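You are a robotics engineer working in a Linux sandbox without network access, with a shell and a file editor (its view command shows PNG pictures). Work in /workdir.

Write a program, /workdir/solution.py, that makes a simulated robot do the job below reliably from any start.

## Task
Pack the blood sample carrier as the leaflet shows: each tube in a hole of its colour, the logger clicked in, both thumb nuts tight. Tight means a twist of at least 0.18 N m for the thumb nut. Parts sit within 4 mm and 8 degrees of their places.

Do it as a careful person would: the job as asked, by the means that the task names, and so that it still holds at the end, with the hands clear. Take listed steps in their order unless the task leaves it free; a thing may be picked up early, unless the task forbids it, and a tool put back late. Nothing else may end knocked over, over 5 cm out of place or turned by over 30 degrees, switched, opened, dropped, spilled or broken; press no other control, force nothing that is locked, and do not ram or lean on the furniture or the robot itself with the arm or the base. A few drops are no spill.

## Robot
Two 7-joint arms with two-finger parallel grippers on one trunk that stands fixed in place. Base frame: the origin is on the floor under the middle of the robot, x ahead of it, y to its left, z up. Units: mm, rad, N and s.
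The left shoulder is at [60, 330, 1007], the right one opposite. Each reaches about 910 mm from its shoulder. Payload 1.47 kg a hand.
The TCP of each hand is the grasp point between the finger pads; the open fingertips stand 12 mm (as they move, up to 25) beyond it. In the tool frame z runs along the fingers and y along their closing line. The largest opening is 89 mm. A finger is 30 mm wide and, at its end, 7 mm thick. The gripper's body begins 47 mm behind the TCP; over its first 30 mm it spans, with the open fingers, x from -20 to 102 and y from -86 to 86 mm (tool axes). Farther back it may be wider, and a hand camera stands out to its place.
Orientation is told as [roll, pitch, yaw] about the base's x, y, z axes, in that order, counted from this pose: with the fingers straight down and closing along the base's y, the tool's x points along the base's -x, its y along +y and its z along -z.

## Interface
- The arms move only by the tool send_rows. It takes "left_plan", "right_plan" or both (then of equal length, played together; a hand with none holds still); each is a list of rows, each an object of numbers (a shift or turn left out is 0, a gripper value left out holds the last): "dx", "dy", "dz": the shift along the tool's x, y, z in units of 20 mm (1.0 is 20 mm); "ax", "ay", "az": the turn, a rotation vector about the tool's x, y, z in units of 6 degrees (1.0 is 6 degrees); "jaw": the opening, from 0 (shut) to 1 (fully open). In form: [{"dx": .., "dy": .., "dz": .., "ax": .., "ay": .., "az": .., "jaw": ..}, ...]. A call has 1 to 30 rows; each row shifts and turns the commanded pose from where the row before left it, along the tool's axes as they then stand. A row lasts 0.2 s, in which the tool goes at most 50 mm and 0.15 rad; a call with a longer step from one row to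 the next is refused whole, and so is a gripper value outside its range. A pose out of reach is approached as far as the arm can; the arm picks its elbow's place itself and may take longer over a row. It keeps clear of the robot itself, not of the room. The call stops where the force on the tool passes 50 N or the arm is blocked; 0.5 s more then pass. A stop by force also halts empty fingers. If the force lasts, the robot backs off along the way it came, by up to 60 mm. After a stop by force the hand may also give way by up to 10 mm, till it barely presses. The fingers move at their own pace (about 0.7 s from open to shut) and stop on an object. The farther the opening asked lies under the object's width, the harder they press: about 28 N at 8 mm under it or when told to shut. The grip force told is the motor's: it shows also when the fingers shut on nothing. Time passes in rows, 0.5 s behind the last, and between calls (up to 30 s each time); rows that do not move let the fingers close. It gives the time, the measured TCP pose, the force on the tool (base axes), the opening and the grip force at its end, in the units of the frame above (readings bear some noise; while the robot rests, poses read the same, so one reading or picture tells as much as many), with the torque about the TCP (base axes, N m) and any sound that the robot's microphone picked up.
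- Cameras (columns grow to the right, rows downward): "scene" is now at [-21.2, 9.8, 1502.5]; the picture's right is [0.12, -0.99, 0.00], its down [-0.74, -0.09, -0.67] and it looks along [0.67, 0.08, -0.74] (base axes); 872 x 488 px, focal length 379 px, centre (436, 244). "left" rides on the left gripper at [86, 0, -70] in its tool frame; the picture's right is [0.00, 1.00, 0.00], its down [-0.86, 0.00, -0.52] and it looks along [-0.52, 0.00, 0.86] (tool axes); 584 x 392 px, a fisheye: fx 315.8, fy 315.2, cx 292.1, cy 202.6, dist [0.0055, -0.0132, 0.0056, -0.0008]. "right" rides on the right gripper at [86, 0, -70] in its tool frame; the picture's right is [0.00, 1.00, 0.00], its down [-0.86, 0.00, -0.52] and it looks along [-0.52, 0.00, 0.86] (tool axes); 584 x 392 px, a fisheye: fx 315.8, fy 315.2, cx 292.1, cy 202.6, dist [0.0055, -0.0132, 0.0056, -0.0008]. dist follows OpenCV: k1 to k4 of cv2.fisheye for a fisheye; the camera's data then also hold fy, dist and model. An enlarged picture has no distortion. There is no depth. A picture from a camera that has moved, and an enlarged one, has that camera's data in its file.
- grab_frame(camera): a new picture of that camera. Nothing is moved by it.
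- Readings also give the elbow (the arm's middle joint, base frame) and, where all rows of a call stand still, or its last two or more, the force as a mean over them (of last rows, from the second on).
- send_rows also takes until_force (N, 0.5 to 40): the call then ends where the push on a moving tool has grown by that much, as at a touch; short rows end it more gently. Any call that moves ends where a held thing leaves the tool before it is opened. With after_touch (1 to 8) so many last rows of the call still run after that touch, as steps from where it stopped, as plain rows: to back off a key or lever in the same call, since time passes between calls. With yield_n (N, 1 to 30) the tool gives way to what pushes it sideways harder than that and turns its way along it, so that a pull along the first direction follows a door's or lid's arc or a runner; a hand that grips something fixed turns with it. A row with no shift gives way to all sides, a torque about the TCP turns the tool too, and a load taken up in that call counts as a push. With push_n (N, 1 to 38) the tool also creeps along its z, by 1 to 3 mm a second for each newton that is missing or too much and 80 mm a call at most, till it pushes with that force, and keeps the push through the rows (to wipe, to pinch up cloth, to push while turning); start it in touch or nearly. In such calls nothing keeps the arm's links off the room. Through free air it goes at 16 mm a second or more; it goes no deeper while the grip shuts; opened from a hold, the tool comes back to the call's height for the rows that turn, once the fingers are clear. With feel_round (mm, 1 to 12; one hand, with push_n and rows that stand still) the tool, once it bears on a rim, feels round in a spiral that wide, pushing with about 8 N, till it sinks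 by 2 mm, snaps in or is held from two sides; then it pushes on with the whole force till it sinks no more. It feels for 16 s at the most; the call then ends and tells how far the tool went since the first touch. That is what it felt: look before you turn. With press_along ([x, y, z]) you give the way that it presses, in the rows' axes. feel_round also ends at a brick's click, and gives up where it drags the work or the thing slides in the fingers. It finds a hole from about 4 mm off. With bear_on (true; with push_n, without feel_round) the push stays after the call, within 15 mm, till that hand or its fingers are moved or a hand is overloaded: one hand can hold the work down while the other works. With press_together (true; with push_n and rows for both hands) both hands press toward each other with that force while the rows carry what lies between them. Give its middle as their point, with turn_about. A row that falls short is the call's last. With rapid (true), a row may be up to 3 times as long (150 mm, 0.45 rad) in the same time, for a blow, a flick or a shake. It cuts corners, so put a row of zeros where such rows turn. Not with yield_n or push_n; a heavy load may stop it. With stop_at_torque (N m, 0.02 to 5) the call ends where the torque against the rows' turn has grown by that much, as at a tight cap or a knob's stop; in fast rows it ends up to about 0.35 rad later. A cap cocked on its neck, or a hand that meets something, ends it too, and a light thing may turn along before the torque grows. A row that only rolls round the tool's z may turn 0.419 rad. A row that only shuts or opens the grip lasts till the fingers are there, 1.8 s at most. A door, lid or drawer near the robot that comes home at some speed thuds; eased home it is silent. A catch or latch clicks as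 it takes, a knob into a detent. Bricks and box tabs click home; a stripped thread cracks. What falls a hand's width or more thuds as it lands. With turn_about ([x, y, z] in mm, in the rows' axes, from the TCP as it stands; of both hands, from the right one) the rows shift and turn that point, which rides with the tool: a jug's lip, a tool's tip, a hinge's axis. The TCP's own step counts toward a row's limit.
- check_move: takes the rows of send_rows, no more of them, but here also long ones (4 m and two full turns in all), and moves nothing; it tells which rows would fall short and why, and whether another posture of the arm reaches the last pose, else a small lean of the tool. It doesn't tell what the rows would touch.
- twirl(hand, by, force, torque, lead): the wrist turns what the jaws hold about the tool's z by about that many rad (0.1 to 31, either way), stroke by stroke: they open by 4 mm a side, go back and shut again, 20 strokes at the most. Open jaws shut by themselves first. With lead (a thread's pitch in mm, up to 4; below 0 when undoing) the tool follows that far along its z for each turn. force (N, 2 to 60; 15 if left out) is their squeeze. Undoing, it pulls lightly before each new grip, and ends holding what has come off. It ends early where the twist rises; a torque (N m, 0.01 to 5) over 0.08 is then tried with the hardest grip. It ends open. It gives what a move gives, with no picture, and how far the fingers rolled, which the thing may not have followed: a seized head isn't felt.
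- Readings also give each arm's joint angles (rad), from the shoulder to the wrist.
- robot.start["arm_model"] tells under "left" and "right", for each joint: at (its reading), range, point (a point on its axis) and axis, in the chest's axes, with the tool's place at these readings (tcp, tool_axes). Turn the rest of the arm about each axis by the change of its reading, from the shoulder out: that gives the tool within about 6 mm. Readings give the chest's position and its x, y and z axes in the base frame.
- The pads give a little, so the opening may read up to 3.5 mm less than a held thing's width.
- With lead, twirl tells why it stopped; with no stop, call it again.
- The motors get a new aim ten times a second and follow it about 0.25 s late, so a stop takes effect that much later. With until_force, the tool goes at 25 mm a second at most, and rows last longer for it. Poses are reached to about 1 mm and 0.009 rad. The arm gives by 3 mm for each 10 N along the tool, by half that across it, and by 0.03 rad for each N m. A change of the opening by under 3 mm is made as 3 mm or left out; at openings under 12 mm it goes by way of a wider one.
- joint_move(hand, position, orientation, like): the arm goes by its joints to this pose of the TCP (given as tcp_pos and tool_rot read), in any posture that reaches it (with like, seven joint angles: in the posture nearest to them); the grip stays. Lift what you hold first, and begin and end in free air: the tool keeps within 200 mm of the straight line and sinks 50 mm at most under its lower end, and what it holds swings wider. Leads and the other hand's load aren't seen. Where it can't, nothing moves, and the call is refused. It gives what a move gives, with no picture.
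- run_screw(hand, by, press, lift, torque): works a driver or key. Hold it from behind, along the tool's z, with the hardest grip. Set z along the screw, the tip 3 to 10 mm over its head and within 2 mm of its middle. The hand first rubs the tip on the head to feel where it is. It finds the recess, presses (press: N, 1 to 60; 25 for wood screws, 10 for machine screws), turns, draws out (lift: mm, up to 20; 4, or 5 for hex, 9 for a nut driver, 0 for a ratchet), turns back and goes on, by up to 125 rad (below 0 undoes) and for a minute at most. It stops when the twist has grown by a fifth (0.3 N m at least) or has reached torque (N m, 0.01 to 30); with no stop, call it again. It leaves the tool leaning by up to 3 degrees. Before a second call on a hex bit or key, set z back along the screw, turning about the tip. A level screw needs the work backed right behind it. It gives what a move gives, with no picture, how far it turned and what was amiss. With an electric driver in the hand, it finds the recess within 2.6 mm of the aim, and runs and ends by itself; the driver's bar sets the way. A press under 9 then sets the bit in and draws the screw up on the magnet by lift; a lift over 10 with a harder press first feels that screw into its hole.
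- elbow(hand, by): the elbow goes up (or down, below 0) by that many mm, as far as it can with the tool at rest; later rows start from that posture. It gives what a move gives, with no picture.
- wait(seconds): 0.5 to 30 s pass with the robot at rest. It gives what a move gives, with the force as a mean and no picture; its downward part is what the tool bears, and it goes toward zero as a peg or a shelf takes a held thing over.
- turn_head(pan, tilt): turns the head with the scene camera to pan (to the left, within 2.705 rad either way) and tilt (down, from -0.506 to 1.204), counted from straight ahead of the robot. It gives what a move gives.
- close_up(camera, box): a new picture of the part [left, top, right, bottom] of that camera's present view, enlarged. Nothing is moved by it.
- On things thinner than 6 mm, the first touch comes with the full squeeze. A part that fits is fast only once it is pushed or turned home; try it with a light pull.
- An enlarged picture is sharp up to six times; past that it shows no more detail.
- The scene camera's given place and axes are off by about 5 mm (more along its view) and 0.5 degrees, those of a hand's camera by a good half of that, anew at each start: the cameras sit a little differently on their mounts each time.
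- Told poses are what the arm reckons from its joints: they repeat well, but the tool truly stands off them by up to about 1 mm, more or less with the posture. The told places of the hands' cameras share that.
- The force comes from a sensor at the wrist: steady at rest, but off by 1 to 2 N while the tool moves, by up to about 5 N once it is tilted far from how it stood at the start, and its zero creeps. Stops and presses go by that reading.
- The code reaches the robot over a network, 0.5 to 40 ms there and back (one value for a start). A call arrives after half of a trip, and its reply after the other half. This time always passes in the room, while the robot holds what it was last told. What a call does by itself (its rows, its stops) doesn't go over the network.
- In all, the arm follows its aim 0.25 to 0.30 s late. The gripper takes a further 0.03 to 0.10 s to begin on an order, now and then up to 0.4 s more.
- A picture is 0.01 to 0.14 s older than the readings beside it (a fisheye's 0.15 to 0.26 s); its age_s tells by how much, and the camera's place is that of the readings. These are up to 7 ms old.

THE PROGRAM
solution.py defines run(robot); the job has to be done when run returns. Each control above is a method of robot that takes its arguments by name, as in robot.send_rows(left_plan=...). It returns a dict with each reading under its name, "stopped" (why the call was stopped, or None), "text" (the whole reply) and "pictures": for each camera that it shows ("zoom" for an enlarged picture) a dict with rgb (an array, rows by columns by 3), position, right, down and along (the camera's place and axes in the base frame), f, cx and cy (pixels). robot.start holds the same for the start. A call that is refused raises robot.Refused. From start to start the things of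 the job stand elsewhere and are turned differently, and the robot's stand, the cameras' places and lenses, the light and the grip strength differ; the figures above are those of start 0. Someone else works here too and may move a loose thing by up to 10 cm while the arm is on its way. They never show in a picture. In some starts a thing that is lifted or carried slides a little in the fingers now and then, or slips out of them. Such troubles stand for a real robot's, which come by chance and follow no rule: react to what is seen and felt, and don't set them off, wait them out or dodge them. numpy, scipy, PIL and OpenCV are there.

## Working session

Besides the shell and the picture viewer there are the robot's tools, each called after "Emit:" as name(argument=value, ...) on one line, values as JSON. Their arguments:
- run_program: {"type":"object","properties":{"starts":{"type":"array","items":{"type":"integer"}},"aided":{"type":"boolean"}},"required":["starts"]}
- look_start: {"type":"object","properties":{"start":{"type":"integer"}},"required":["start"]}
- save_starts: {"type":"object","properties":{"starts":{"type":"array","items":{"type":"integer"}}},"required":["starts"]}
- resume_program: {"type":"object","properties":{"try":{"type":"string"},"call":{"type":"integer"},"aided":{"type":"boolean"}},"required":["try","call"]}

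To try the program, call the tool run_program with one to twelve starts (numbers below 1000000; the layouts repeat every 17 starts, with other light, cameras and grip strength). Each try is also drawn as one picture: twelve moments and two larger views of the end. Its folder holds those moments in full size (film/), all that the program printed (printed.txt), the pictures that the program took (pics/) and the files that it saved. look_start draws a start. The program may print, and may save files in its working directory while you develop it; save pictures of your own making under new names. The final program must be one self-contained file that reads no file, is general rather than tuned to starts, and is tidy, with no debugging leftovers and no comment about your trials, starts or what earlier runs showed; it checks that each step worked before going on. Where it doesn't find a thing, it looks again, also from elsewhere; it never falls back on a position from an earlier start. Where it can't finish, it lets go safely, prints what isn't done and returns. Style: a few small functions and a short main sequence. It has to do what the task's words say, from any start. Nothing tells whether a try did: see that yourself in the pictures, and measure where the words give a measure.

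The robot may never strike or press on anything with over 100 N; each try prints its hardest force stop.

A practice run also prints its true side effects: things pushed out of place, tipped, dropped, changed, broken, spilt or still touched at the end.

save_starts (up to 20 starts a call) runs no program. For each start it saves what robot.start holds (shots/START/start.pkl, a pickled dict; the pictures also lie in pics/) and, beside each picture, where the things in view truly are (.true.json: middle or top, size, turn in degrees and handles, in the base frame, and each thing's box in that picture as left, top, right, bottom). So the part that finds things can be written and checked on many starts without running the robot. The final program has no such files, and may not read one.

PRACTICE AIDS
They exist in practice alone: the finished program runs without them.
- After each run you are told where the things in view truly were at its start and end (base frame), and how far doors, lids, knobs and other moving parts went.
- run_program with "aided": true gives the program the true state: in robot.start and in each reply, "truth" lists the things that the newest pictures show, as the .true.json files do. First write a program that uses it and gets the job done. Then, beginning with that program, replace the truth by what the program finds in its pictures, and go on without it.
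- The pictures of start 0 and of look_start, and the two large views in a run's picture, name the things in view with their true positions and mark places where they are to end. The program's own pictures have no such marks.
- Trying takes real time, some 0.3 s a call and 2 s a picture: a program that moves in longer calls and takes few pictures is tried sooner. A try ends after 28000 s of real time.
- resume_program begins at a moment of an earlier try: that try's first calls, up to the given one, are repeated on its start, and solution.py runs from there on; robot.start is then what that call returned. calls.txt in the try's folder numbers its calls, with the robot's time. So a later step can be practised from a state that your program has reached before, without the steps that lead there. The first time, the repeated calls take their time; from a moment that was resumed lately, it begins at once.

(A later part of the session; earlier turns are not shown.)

```bash
cd /workdir && ls && cat build.sh && wc -l src/*.py && cat src/a_vision.py
```

```text
base.py
build.sh
carr.pkl
dev.py
fitdev.py
g1.py
g2.py
g3.py
kin.py
lay.png
lay.py
lay.txt
log.txt
m.png
m2.png
mont.py
pics
rep.sh
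resume.py
runs
shots
solution.py
src
src_v1
start0
cd /workdir; cat src/a_vision.py src/b_arm.py src/c_job.py > solution.py; [ "$1" = final ] || cat src/z_debug.py >> solution.py; [ "$1" = test ] && cat src/y_test.py >> solution.py; true
   326 src/a_vision.py
   232 src/b_arm.py
   526 src/c_job.py
    22 src/col.py
    11 src/dbg.py
    32 src/ld.py
   184 src/phys.py
    97 src/plan0.py
    17 src/plan1.py
    15 src/t2.py
    25 src/t3.py
    13 src/t4.py
    23 src/t_spot.py
    10 src/y_test.py
    86 src/z_debug.py
  1619 total
"""Pack the blood sample carrier: rack, tubes, cool packs, logger, lid and thumb nuts.

Lengths are in mm, angles in rad, poses are 4 x 4 matrices in the base frame. Things are
found in the hand cameras by their colour and then fitted by their edges.
"""
from contextlib import suppress
from dataclasses import dataclass, field
from itertools import product

import cv2
import numpy as np
from numpy.linalg import inv, norm
from scipy.ndimage import map_coordinates
from scipy.spatial import cKDTree
from scipy.spatial.transform import Rotation


# ---------------------------------------------------------------- geometry

def frame(x=0.0, y=0.0, z=0.0, yaw=0.0):
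    c, s = np.cos(yaw), np.sin(yaw)
    return np.array([[c, -s, 0, x], [s, c, 0, y], [0, 0, 1, z], [0, 0, 0, 1]])


def motion(vector):
    """The pose given by a shift and a rotation vector."""
    pose = frame(*vector[:3])
    pose[:3, :3] = Rotation.from_rotvec(vector[3:6]).as_matrix()
    return pose


def turn_of(pose):
    return Rotation.from_matrix(pose[:3, :3]).as_rotvec()


def moved(pose, points):
    return points @ pose[:3, :3].T + pose[:3, 3]


def raised(pose, by):
    return frame(z=by) @ pose


def at_height(pose, z):
    return raised(pose, z - pose[2, 3])


def tool(heading, lean):
    """Fingers down, the camera towards `heading`, the wrist leaning away from it."""
    return frame(yaw=heading) @ motion([0, 0, 0, 0, -lean, 0]) @ np.diag([1.0, -1, -1, 1])


def oblong(length, width, *levels, x=0.0, y=0.0, corner=0.0):
    """The outline of a rectangle with round corners, at each of these heights."""
    angles = np.linspace(0, np.pi / 2, 8 if corner else 1)
    return np.array([[x + i * (length / 2 - corner) + corner * np.cos(a + k * np.pi / 2),
                      y + j * (width / 2 - corner) + corner * np.sin(a + k * np.pi / 2), z]
                     for z in levels
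                     for k, (i, j) in enumerate(((1, 1), (-1, 1), (-1, -1), (1, -1)))
                     for a in angles])


def disc(radius, *levels, x=0.0, y=0.0):
    return oblong(2 * radius, 2 * radius, *levels, x=x, y=y, corner=radius)


def block(length, width, low, high, radius):
    """The outline of a box whose upper edges are rounded."""
    return np.vstack([oblong(length, width, low, high - radius, corner=radius)]
                     + [oblong(length - 2 * inset, width - 2 * inset, high - sunk, corner=radius - inset + 0.01)
                        for inset, sunk in ((0.3 * radius, 0.3 * radius), (radius, 0))])


def along(line, spacing):
    """Points at about even steps along a line through these points."""
    run = np.r_[0, np.cumsum(norm(np.diff(line, axis=0), axis=1))]
    steps = np.linspace(0, run[-1], int(run[-1] / spacing) + 2)
    return np.stack([np.interp(steps, run, column) for column in line.T], 1)


def surface(prism):
    """Points all over the sides and the top of a prism."""
    low, high = (along(np.vstack([ring, ring[:1]]), 5) for ring in np.split(prism, 2))
    sides = [low + (high - low) * t for t in np.linspace(0, 1, int(np.ptp(prism[:, 2]) / 7) + 2)]
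    top = [high[::2] + (high.mean(0) - high[::2]) * t for t in (0.25, 0.5, 0.75)]
    return np.vstack(sides + top)


# ---------------------------------------------------------------- the things of the job

BENCH = 740.0                       # heights are reckoned so that each hand finds the bench here
BENCH_COLOUR = (150, 135, 112)      # pictures are white-balanced to this
COLOURS = {  # hue, half its range, saturation, brightness; RGB weights that make the colour stand out
    "blue": (220, 16, (0.35, 1), (35, 400), (-1, 0, 1)),
    "cyan": (168, 30, (0.18, 1), (45, 400), (-0.7, 1, -0.3)),
    "orange": (20, 10, (0.48, 1), (65, 400), (1, -0.6, -0.4)),
    "purple": (274, 22, (0.28, 1), (45, 400), (0, -1, 1)),
    "red": (358, 12, (0.42, 1), (60, 400), (1, -1, 0)),
    "yellow": (48, 10, (0.52, 1), (70, 400), (0.5, 0.5, -1)),
    "green": (127, 26, (0.28, 1), (45, 400), (-1, 1, 0)),
    "white": (0, 180, (0, 0.15), (105, 400), (-0.3, 0, 1)),
    "dark": (0, 180, (0, 0.25), (0, 88), (-0.5, -0.5, 0)),
    "glass": (0, 180, (0, 0.2), (88, 400), (-1, 0, 0.5)),
}
HOLE_COLUMNS = {"purple": -48, "red": -16, "yellow": 16, "green": 48}
HOLE_ROWS = (14, -14)
POCKET, FLOOR, DECK, LEDGE = -22, 12, 32, 26
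SLOT_ROW, PACK_SLOTS, POSTS, POST_TOP = 34, (-53, 53), (-94, 94), 126
THREAD_TOP, THREAD_FOOT, PITCH = 117, 111, 1.0
LEAFLET_WIDTH = 430


@dataclass(eq=False)
class Kind:
    name: str
    colour: str                 # the colour it is found by
    blob: np.ndarray            # the part of it that has this colour
    solids: list                # prisms that make it up
    outlines: list              # (points, colour inside) of the edges to fit
    turns: int = 1              # in how many turns about its axis it looks alike
    holds: list = field(default_factory=list)   # ways to grip it: heading, width, depth, shifts, play
    drops: tuple = (0,)         # from how high it may slide into its seat
    base: float = 0             # its height over the bench where it is stored

    def __post_init__(self):
        self.skin = np.vstack([surface(prism) for prism in self.solids])
        self.height = self.skin[:, 2].max()


def tube_kind(colour):
    cap = np.vstack([disc(8, 66, 83), disc(7, 84)])
    return Kind(f"{colour} tube", colour, cap, [disc(8, 66, 84), disc(6.5, 2, 66)], [(cap, colour)],
                12, [(0, 16, 15, (0,), 5)], (0, 8, 17), 6)


CARRIER = Kind(
    "carrier", "blue", oblong(220, 120, 0, DECK),
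    [oblong(220, 120, 0, DECK)] + [disc(r, low, high, x=x) for x in POSTS
                                   for r, low, high in ((6, DECK, 108), (3, 108, POST_TOP))],
    [(np.vstack([oblong(220, 120, LEDGE, corner=6), oblong(212, 112, DECK, corner=3)]), "blue"),
     (oblong(147.7, 57.6, DECK, y=POCKET), "dark"), (oblong(27.3, 17.3, DECK, y=SLOT_ROW), "dark")]
    + [(oblong(65.4, 21.3, DECK, x=x, y=SLOT_ROW), "dark") for x in PACK_SLOTS])
RACK = Kind(
    "rack", "white", oblong(146, 56, 42), [oblong(146, 56, 0, 42)],
    [(disc(12, 42, x=x, y=y), colour) for colour, x in HOLE_COLUMNS.items() for y in HOLE_ROWS],
    1, [(0, 56, 17, (0, -15, 15, -30, 30), 14)])
TUBES = {colour: tube_kind(colour) for colour in HOLE_COLUMNS}
STAND = Kind("tube stand", "dark", oblong(170, 80, 0, 36), [oblong(170, 80, 0, 36)], [], 2)
PACK_BODY = block(64, 20, 0.3, 80, 0.8)
PACK = Kind("cool pack", "cyan", PACK_BODY, [oblong(64, 20, 0, 80), disc(6, 80, 88)], [(PACK_BODY, "cyan")],
            2, [(0, 20, 30, (0, -18, 18), 10), (np.pi / 2, 64, 20, (0, -5, 5), 8)], (0, 8, 14))
LOGGER_BODY = block(26, 16, 0.5, 84, 1.3)
LOGGER = Kind("logger", "orange", LOGGER_BODY, [oblong(26, 16, 0, 84)], [(LOGGER_BODY, "orange")],
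              1, [(0, 16, 16, (0,), 8), (np.pi / 2, 26, 15, (0,), 8)], (0, 7, 13))
HANDLE = block(76, 14, 87, 113, 3)
LID = Kind("lid", "blue", HANDLE, [oblong(220, 120, 0, 87), oblong(76, 14, 87, 113)], [(HANDLE, "blue"), (block(220, 120, 0, 87, 1.5), "glass")],
           2, [(0, 14, 22, (0, -15, 15), 14), (np.pi / 2, 76, 21, (0,), 12)])
NUT = Kind("thumb nut", "dark", disc(14, 4, 18), [disc(14, 0, 18)], [(disc(13.9, 4.5, 18), "dark")],
           12, [(0, 28, 14, (0,), 8)])
STOCK = {CARRIER: 1, RACK: 1, LID: 1, LOGGER: 1, PACK: 2, NUT: 2, **dict.fromkeys(TUBES.values(), 2)}


@dataclass(eq=False)
class Thing:
    kind: Kind
    pose: np.ndarray
    score: float = 0.0
    seat: np.ndarray = None     # its pose on the carrier, once it is packed
    faced: bool = False         # whether its front has been told from its back

    def solids(self):
        return [moved(self.pose, prism) for prism in self.kind.solids]

    def points(self):
        return moved(self.pose, self.kind.skin)


# ---------------------------------------------------------------- seeing

class Picture:
    def __init__(self, shot, balance, mount, offset, fingers):
        self.rgb = cv2.GaussianBlur(shot["rgb"].astype(np.float32) * np.float32(balance), (0, 0), 0.8)
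        self.hsv = cv2.cvtColor(self.rgb, cv2.COLOR_RGB2HSV)
        self.focal, self.centre = shot["f"], np.array([shot["cx"], shot["cy"]]) - 0.5
        told = frame(*shot["position"])
        told[:3, :3] = Rotation.from_matrix(np.transpose([shot["right"], shot["down"], shot["along"]])).as_matrix()
        self.camera = frame(*offset) @ told @ mount
        self.fingers = self.cover(fingers) > 0
        self.channels = {}

    def pixels(self, points):
        seen = moved(inv(self.camera), points)
        return seen[:, :2] / np.maximum(seen[:, 2:], 10) * self.focal + self.centre

    def hull(self, points):
        return cv2.convexHull(np.float32(self.pixels(points)))

    def ground(self, pixels, z):
        """Where the rays through these pixels meet the height z."""
        rays = np.insert((pixels - self.centre) / self.focal, 2, 1, axis=-1) @ self.camera[:3, :3].T
        return self.camera[:3, 3] + rays * (z - self.camera[2, 3]) / rays[..., 2:]

    def mask(self, colour):
        hue, spread, saturation, brightness, _ = COLOURS[colour]
        h, s, v = cv2.split(self.hsv)
        return ((abs((h - hue + 180) % 360 - 180) <= spread) & (s >= saturation[0]) & (s <= saturation[1])
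                & (v >= brightness[0]) & (v <= brightness[1]) & ~self.fingers)

    def share(self, colour, points):
        """The share of these points that show in this colour."""
        return map_coordinates(np.float32(self.mask(colour)), self.pixels(points).T[::-1], order=0).mean()

    def blobs(self, colour, hidden=False, thinnest=1):
        mask = np.uint8(self.mask(colour) & ~np.bool_(hidden))
        for operation, size in ((cv2.MORPH_OPEN, thinnest), (cv2.MORPH_CLOSE, 5)):
            mask = cv2.morphologyEx(mask, operation, np.ones((size, size)))
        return [c for c in cv2.findContours(mask, cv2.RETR_LIST, cv2.CHAIN_APPROX_NONE)[0]
                if cv2.contourArea(c, True) < -60]

    def cover(self, solids):
        """For each pixel, the top of the highest of these solids that shows there."""
        tops = np.zeros(self.rgb.shape[:2], np.float32)
        for solid in sorted(solids, key=lambda s: s[:, 2].max()):
            if moved(inv(self.camera), solid)[:, 2].min() > 10:
                cv2.fillConvexPoly(tops, np.int32(self.hull(solid)), float(solid[:, 2].max()))
        return cv2.dilate(tops, np.ones((5, 5)))

    def edges(self, pose, outline, colour, reach, cover):
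        """Visible points of an outline, their normals, and the edge found within `reach` pixels of each."""
        if colour not in self.channels:
            self.channels[colour] = self.rgb @ np.float32(COLOURS[colour][4])
        corners = self.pixels(moved(pose, outline))
        ring = cv2.convexHull(np.float32(corners), returnPoints=False)[:, 0]
        ring = np.r_[ring, ring[0]]
        sides = np.diff(corners[ring], axis=0)
        run = np.r_[0, np.cumsum(norm(sides, axis=1))]
        steps = np.arange(1, min(run[-1], 8000), 4)
        points = np.stack([np.interp(steps, run, column) for column in outline[ring].T], 1)
        normals = (sides[:, ::-1] * (1, -1) / np.diff(run)[:, None])[np.searchsorted(run, steps) - 1]
        placed = moved(pose, points)
        pixels = self.pixels(placed)
        hidden = map_coordinates(cover + 1e4 * self.fingers, pixels.T[::-1], order=0, cval=1e4) > placed[:, 2] + 2
        planes = np.c_[normals, ((self.centre - pixels) * normals).sum(1) / self.focal] @ self.camera[:3, :3].T
        grazing = abs(planes @ pose[:3, 2]) < 0.22 * norm(planes, axis=1)       # where a glossy side only mirrors
        hidden |= grazing & (points[:, 2] < min(outline[:, 2].min() + 0.01, outline[:, 2].max() - 20))
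        points, normals, pixels = points[~hidden], normals[~hidden], pixels[~hidden]
        offsets = np.arange(-reach - 2, reach + 2.1, 0.5)
        grid = pixels[:, None] + offsets[:, None] * normals[:, None]
        profile = map_coordinates(self.channels[colour], [grid[..., 1], grid[..., 0]], order=1, mode="nearest")
        slope, offsets = (profile[:, :-4] - profile[:, 4:]) / 2, offsets[3:-3]
        peaks = slope[:, 1:-1] * (slope[:, 1:-1] > np.maximum(np.maximum(slope[:, :-2], slope[:, 2:]), 1.5))
        best = np.argmax(peaks * np.exp(-0.5 * (offsets / reach) ** 2), axis=1)
        before, peak, after = (slope[np.arange(len(best)), best + k] for k in range(3))
        offset = offsets[best] + 0.25 * (before - after) / np.where(peaks.any(1), before - 2 * peak + after, np.nan)
        return points, normals, pixels + offset[:, None] * normals, len(steps)


ON_BENCH = (30, 30, 0.01, 1e-4, 1e-4, 0.3)      # how far a fit may shift and turn a thing


def fit(pictures, pose, outlines, slack=ON_BENCH, others=(), pivot=None, reaches=(10, 5, 3, 2)):
    """Fit a thing's pose to its edges; six more figures in `slack` also fit the camera on its mount.

    Gives the pose, the share of the visible outline that lies on an edge, the share of the
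    outline that is visible, and the camera's correction.
    """
    pivot = pose if pivot is None else pivot
    covers = [picture.cover(others) for picture in pictures]
    slack, size = np.array(slack), len(slack)

    def placed(x):
        return pivot @ motion(x) @ inv(pivot) @ pose

    def apparent(picture, x):
        return picture.camera @ inv(picture.camera @ motion(x[6:])) @ placed(x) if size > 6 else placed(x)

    def misfit(x):
        return np.concatenate([((p.pixels(moved(apparent(p, x), points)) - found) * normals).sum(1)
                               for p, (points, normals, found) in zip(pictures, seen)])

    x = np.zeros(size)
    for reach in reaches:
        edges = [[p.edges(apparent(p, x), *outline, reach, cover) for outline in outlines]
                 for p, cover in zip(pictures, covers)]
        seen = [[np.vstack([e[k] for e in found]) for k in range(3)] for found in edges]
        error = misfit(x)
        good = np.isfinite(error)
        slopes = np.stack([(misfit(x + step) - error)[good] / 1e-5 for step in 1e-5 * np.eye(size)], 1)
        step = np.zeros(size)
        for scale in np.geomspace(reach, max(0.4, reach / 5), 8):
            weighted = slopes.T / (1 + ((error[good] + slopes @ step) / scale) ** 2)
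            step = -np.linalg.solve(weighted @ slopes + np.diag(slack ** -2.0), weighted @ error[good] + x / slack ** 2)
        x = x + step
    support = np.sum(abs(misfit(x)) < 1.3) / max(len(error), 12)
    visible = len(error) / max(sum(e[3] for found in edges for e in found), 1)
    return placed(x), support, visible, motion(x[6:]) if size > 6 else None


def overlay(picture, blob, kind, pose):
    """Slide a thing over the bench till it covers the blob; gives their overlap and that pose."""
    def middle(hull):
        m = cv2.moments(hull)
        return picture.ground(np.array([m["m10"], m["m01"]]) / max(m["m00"], 1), centre[2])

    centre = moved(pose, kind.blob).mean(0)
    pose = frame(*(middle(blob) - centre)) @ pose
    pose = frame(*(middle(blob) - middle(picture.hull(moved(pose, kind.blob))))) @ pose
    hull = picture.hull(moved(pose, kind.blob))
    common = cv2.intersectConvexConvex(blob, hull)[0]
    return common / (cv2.contourArea(blob) + cv2.contourArea(hull) - common), pose


def spot(picture, kind, others=()):
    """All things of this kind that stand on the bench in the picture."""
    things = []
    for blob in picture.blobs(kind.colour):
        blob = cv2.convexHull(np.float32(blob))
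        yaws = np.arange(0, np.pi, np.pi / 18) if kind.turns <= 2 else [0]
        overlap, pose = max((overlay(picture, blob, kind, frame(z=BENCH + kind.base, yaw=yaw)) for yaw in yaws), key=lambda m: m[0])
        if overlap > 0.62:
            fits = [fit([picture], pose @ frame(yaw=yaw), kind.outlines, others=others)
                    for yaw in ((0, np.pi) if kind.turns == 1 else (0,))]
            pose, support, visible, _ = max(fits, key=lambda f: f[1])
            if support > 0.5 and visible > 0.5:
                things.append(Thing(kind, pose, overlap * support * visible))
    return things
```

```bash
cd /workdir && cat src/b_arm.py
```

```text
# ---------------------------------------------------------------- the arms

class Trouble(Exception):
    """A step did not go as planned."""


FAR_VIEW, NEAR_VIEW = [142, 0, 442, 300], [110, 10, 474, 374]
CAMERA, CAMERA_TILT = np.array([86, 0, -70]), 0.543
FULL_STRETCH = 640


def fingertip(opening):
    """How far the fingertips stand beyond the TCP."""
    return 25 - max(opening - 15, 0) ** 2 / 420


def hand_boxes(opening):
    """Lower and upper corners of the boxes that hold the hand's half on the tool's +y side."""
    tip, inner, links = fingertip(opening), opening / 2, 55 + 0.3 * opening
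    boxes = np.array([
        [-15, 15, inner, inner + 7, tip - 40, tip],                         # pad
        [-9, 9, inner, inner + 13.5, tip - 45, tip - 8],                    # back of the finger
        [-15, 15, inner, (inner + 13.5 + links) / 2, -32, tip - 38],        # links
        [-17, 17, inner, links, -77, -32],
        [-20, 28, 0, 52, -80, -47], [-40, 40, 0, 52, -160, -80],            # body
        [0, 108, 0, 20, -110, -60], [-55, 55, 0, 55, -310, -160]])          # camera, wrist
    return boxes[:, ::2], boxes[:, 1::2]


def lowest(pose, opening):
    """The height of the hand's lowest point."""
    low, high = hand_boxes(opening)
    up = pose[2, :3] * (1, np.sign(pose[2, 1]) * -1, 1)
    return pose[2, 3] + np.minimum(low * up, high * up).sum(1).min()


def clearance(pose, opening, points):
    """The gap between the hand and these points, counted up to 20 mm."""
    points = moved(inv(pose), points)
    points[:, 1] = abs(points[:, 1])
    points = points[(points[:, 1] < 105) & (points[:, 0] > -75) & (points[:, 0] < 130) & (points[:, 2] < 45)]
    low, high = hand_boxes(opening)
    gaps = np.maximum(np.maximum(low[:, None] - points, points - high[:, None]), 0)
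    return np.sqrt((gaps ** 2).sum(2).min(initial=400))


class Arm:
    def __init__(self, robot, name):
        self.robot, self.name, self.side = robot, name, 1 if name == "left" else -1
        self.shoulder = np.add(robot.start["chest position"], (60, 330 * self.side, 0))
        self.reading, self.sounds = robot.start, ""
        self.mount, self.offset, self.balance = np.eye(4), np.zeros(3), None    # calibration
        self.aim = self.pose()                  # the pose last commanded
        self.load = np.zeros((0, 3))            # points of the held thing, in the tool's frame
        self.keep_off = np.zeros((0, 3))        # points at the back that no path may come near
        self.rest = frame(570, 500 * self.side, 1100) @ tool(0, 0.2)

    def read(self, key):
        return self.reading[f"{self.name}_{key}"]

    def pose(self):
        pose = frame(*self.read("tcp_pos"))
        pose[:3, :3] = Rotation.from_euler("xyz", self.read("tool_rot")).as_matrix() @ np.diag([-1, 1, -1])
        return frame(*self.offset) @ pose

    def to_wrist(self, pose):
        return pose[:3, 3] - 246.9 * pose[:3, 2] - self.shoulder

    def stretch(self, pose):
        """How far upper arm and forearm have to span for this pose."""
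        span = self.to_wrist(pose)
        axial = span @ pose[:3, 2]
        return np.hypot(axial, np.sqrt(span @ span - axial ** 2) - 76)

    def bearing(self, pose):
        """The direction of the arm, and how far the hand is twisted from it."""
        x, y, _ = self.to_wrist(pose)
        arm = np.arctan2(y, x)
        return arm, (np.arctan2(pose[0, 1], -pose[1, 1]) - arm + np.pi) % (2 * np.pi) - np.pi

    def strain(self, pose):
        """How awkward a pose is: far out, close in or with a twisted wrist."""
        stretch, twist = self.stretch(pose), abs(self.bearing(pose)[1])
        if stretch > FULL_STRETCH or twist > 2.5:
            return np.inf
        return (max(stretch - 610, 0) + max(430 - norm(self.to_wrist(pose)[:2]), 0)) / 25 + 0.3 * twist ** 2

    def in_reach(self, pose):
        """The pose, drawn towards the shoulder as far as is needed."""
        inward = (self.shoulder - pose[:3, 3])[:2]
        for _ in range(300):
            if self.stretch(pose) > FULL_STRETCH + 3:
                pose = frame(*inward / norm(inward)) @ pose
        return pose

    def off_back(self, pose):
        """The pose, drawn back as far as is needed to keep hand and load off the leaflet."""
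        for _ in range(12):
            near = len(self.load) and len(self.keep_off) and cKDTree(self.keep_off).query(
                moved(pose, self.load), distance_upper_bound=12)[0].min() < 12
            if near or clearance(pose, 89, self.keep_off) < 12:
                pose = frame(x=-5) @ pose
        return pose

    def path(self, start, end, step):
        """Poses on the way, turning the wrist the way round that keeps it off its stops."""
        first, last = sum(self.bearing(start)), sum(self.bearing(end))
        tilt = turn_of(inv(frame(yaw=-first) @ start) @ frame(yaw=-last) @ end)
        shift = end[:3, 3] - start[:3, 3]
        count = int(np.ceil(max(norm(shift) / step, (abs(last - first) + norm(tilt)) / 0.14, 1e-3)))
        poses = [frame(*(start[:3, 3] + t * shift), t * (last - first)) @ frame(*-start[:3, 3]) @ start
                 @ motion([0, 0, 0, *(t * tilt)]) for t in np.arange(1, count + 1) / count]
        swing = abs(last - first) > 0.3
        return [self.in_reach(self.off_back(pose) if swing and 2 < k < count - 3 else pose)
                for k, pose in enumerate(poses)]

    def call(self, control, **arguments):
        try:
            self.reading = getattr(self.robot, control)(**arguments)
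        except self.robot.Refused as refusal:
            self.aim = self.pose()
            raise Trouble(str(refusal)) from refusal
        self.sounds += str(self.reading.get("heard", ""))

    def send(self, poses, jaw=None, **guards):
        """Play one row for each pose; tells whether an asked-for touch or twist ended them."""
        rows = []
        for pose in poses:
            step = inv(self.aim) @ pose
            shift, turn = step[:3, 3].round(1), np.degrees(turn_of(step)).round(2)     # the rows' resolution
            rows.append(dict(zip(("dx", "dy", "dz", "ax", "ay", "az"), map(float, [*shift / 20, *turn / 6]))))
            self.aim = self.aim @ motion([*shift, *np.radians(turn)])
        if jaw is not None:
            rows[0]["jaw"] = float(np.clip(jaw / 89, 0, 1))
        self.call("send_rows", **{f"{self.name}_plan": rows}, **guards)
        stopped = self.reading["stopped"] or ""
        if "as far along" in stopped and "until_force" in guards:
            self.aim = at_height(self.aim, self.pose()[2, 3])
        elif stopped or "out of reach" in self.reading["text"] or "feel_round" in guards:
            self.aim = self.pose()
            if not (guards and "asked" in stopped or "feel_round" in guards):
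                raise Trouble(stopped or f"the {self.name} arm cannot reach there")
        return bool(stopped)

    def go(self, *goals, step=32, pause=0, jaw=None, **guards):
        poses = [self.aim]
        for goal in goals:
            poses += self.path(poses[-1], goal, step)
        poses = poses[1:] + pause * poses[-1:]
        return any(self.send(poses[k:k + 30], jaw, **guards) for k in range(0, len(poses), 30))

    def home_in(self, pose, heights, point=np.eye(4)):
        """Come down over a pose, correcting by the readings; gives the aim that truly brings the point there."""
        aim = pose
        for height in heights:
            self.go(raised(aim, height), step=8, pause=1)
            aim = frame(*0.6 * ((raised(pose, height) - self.pose()) @ point)[:3, 3]) @ aim
        return aim

    def jaw(self, opening):
        self.go(pause=2, jaw=opening)
        return self.read("width")

    def unfold(self):
        """Into the rest pose, in a posture that leaves the wrist free to turn both ways."""
        with suppress(Trouble):
            self.go(frame(*np.subtract((450, 450 * self.side, 1100), self.aim[:3, 3])) @ self.aim)
        angles = Rotation.from_matrix(self.rest[:3, :3] @ np.diag([-1, 1, -1])).as_euler("xyz")
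        self.call("joint_move", hand=self.name, position=self.rest[:3, 3].tolist(),
                  orientation=angles.tolist(), like=[0, 0.3, 0, 1.6, 0, 1.2, 0])
        self.aim = frame(*self.offset) @ self.rest

    def look(self, box):
        """A picture with the arm at rest."""
        self.go(pause=2)
        lag = inv(self.aim) @ self.pose()
        if norm(lag[:3, 3]) > 2.5 or norm(turn_of(lag)) > 0.015:
            self.aim = self.pose()
        shot = self.robot.close_up(camera=self.name, box=box)["pictures"]["zoom"]
        if self.balance is None:
            self.balance = BENCH_COLOUR / np.median(shot["rgb"][100:440].reshape(-1, 3), axis=0)
        low, high = hand_boxes(self.read("width"))
        fingers = [moved(self.pose(), np.array(list(product(*zip(a, b)))) * (1, side, 1))
                   for a, b in zip(low[:4], high[:4]) for side in (1, -1)]
        return Picture(shot, self.balance, self.mount, self.offset, fingers)

    def viewpoint(self, target, distance, attitude):
        """The pose from which the target shows above the fingers."""
        sight = np.array([-np.sin(CAMERA_TILT - 0.2), 0, np.cos(CAMERA_TILT - 0.2)])
        return frame(*target) @ attitude @ frame(*(-distance * sight - CAMERA))


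# ---------------------------------------------------------------- choosing grips

@dataclass(eq=False)
class Grip:
    pose: np.ndarray            # the hand's pose on the thing
    width: float
    opening: float              # before gripping and after letting go
    cost: float


def grips(kind):
    """All ways to hold a thing from above, with the hand leaning about its closing line."""
    found = []
    for (heading, width, depth, shifts, play), lean in product(kind.holds, np.radians(np.arange(-30, 56, 5))):
        for shift, flip in product(shifts, (0, np.pi) if kind.turns == 1 else (0,)):
            top = 80 if kind is PACK else kind.height
            cover = depth - 15 * abs(np.sin(lean))
            tip = frame(yaw=heading + flip) @ frame(shift + cover / 2 * np.tan(lean), 0, top - cover)
            cost = (lean / 0.5) ** 2 * (3 if lean < 0 else 1) + (shift / 25) ** 2
            found.append(Grip(tip @ tool(0, lean) @ frame(z=-fingertip(width)), width, width + play, cost))
    return found


def stance(arm, kind, grip, pose, points, ceiling, drops=(0,)):
    """The best way to be at a thing with this grip: (cost, the thing's pose so turned, drop), or None."""
    options = []
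    for turn, drop in product(range(kind.turns), drops):
        turned = pose @ frame(yaw=2 * np.pi * turn / kind.turns)
        strain = max(arm.strain(place @ grip.pose) for place in (raised(turned, drop), at_height(turned, ceiling)))
        if strain < np.inf:
            options.append((strain + drop / 10, turned, drop))
    best = None
    for cost, turned, drop in sorted(options, key=lambda option: option[0]):
        if best is None or cost + 0.4 < best[0]:
            gap = clearance(raised(turned, drop) @ grip.pose, grip.opening, points)
            if gap > 2 and (best is None or cost + 8 / gap < best[0]):
                best = (cost + 8 / gap, turned, drop)
    return best
```

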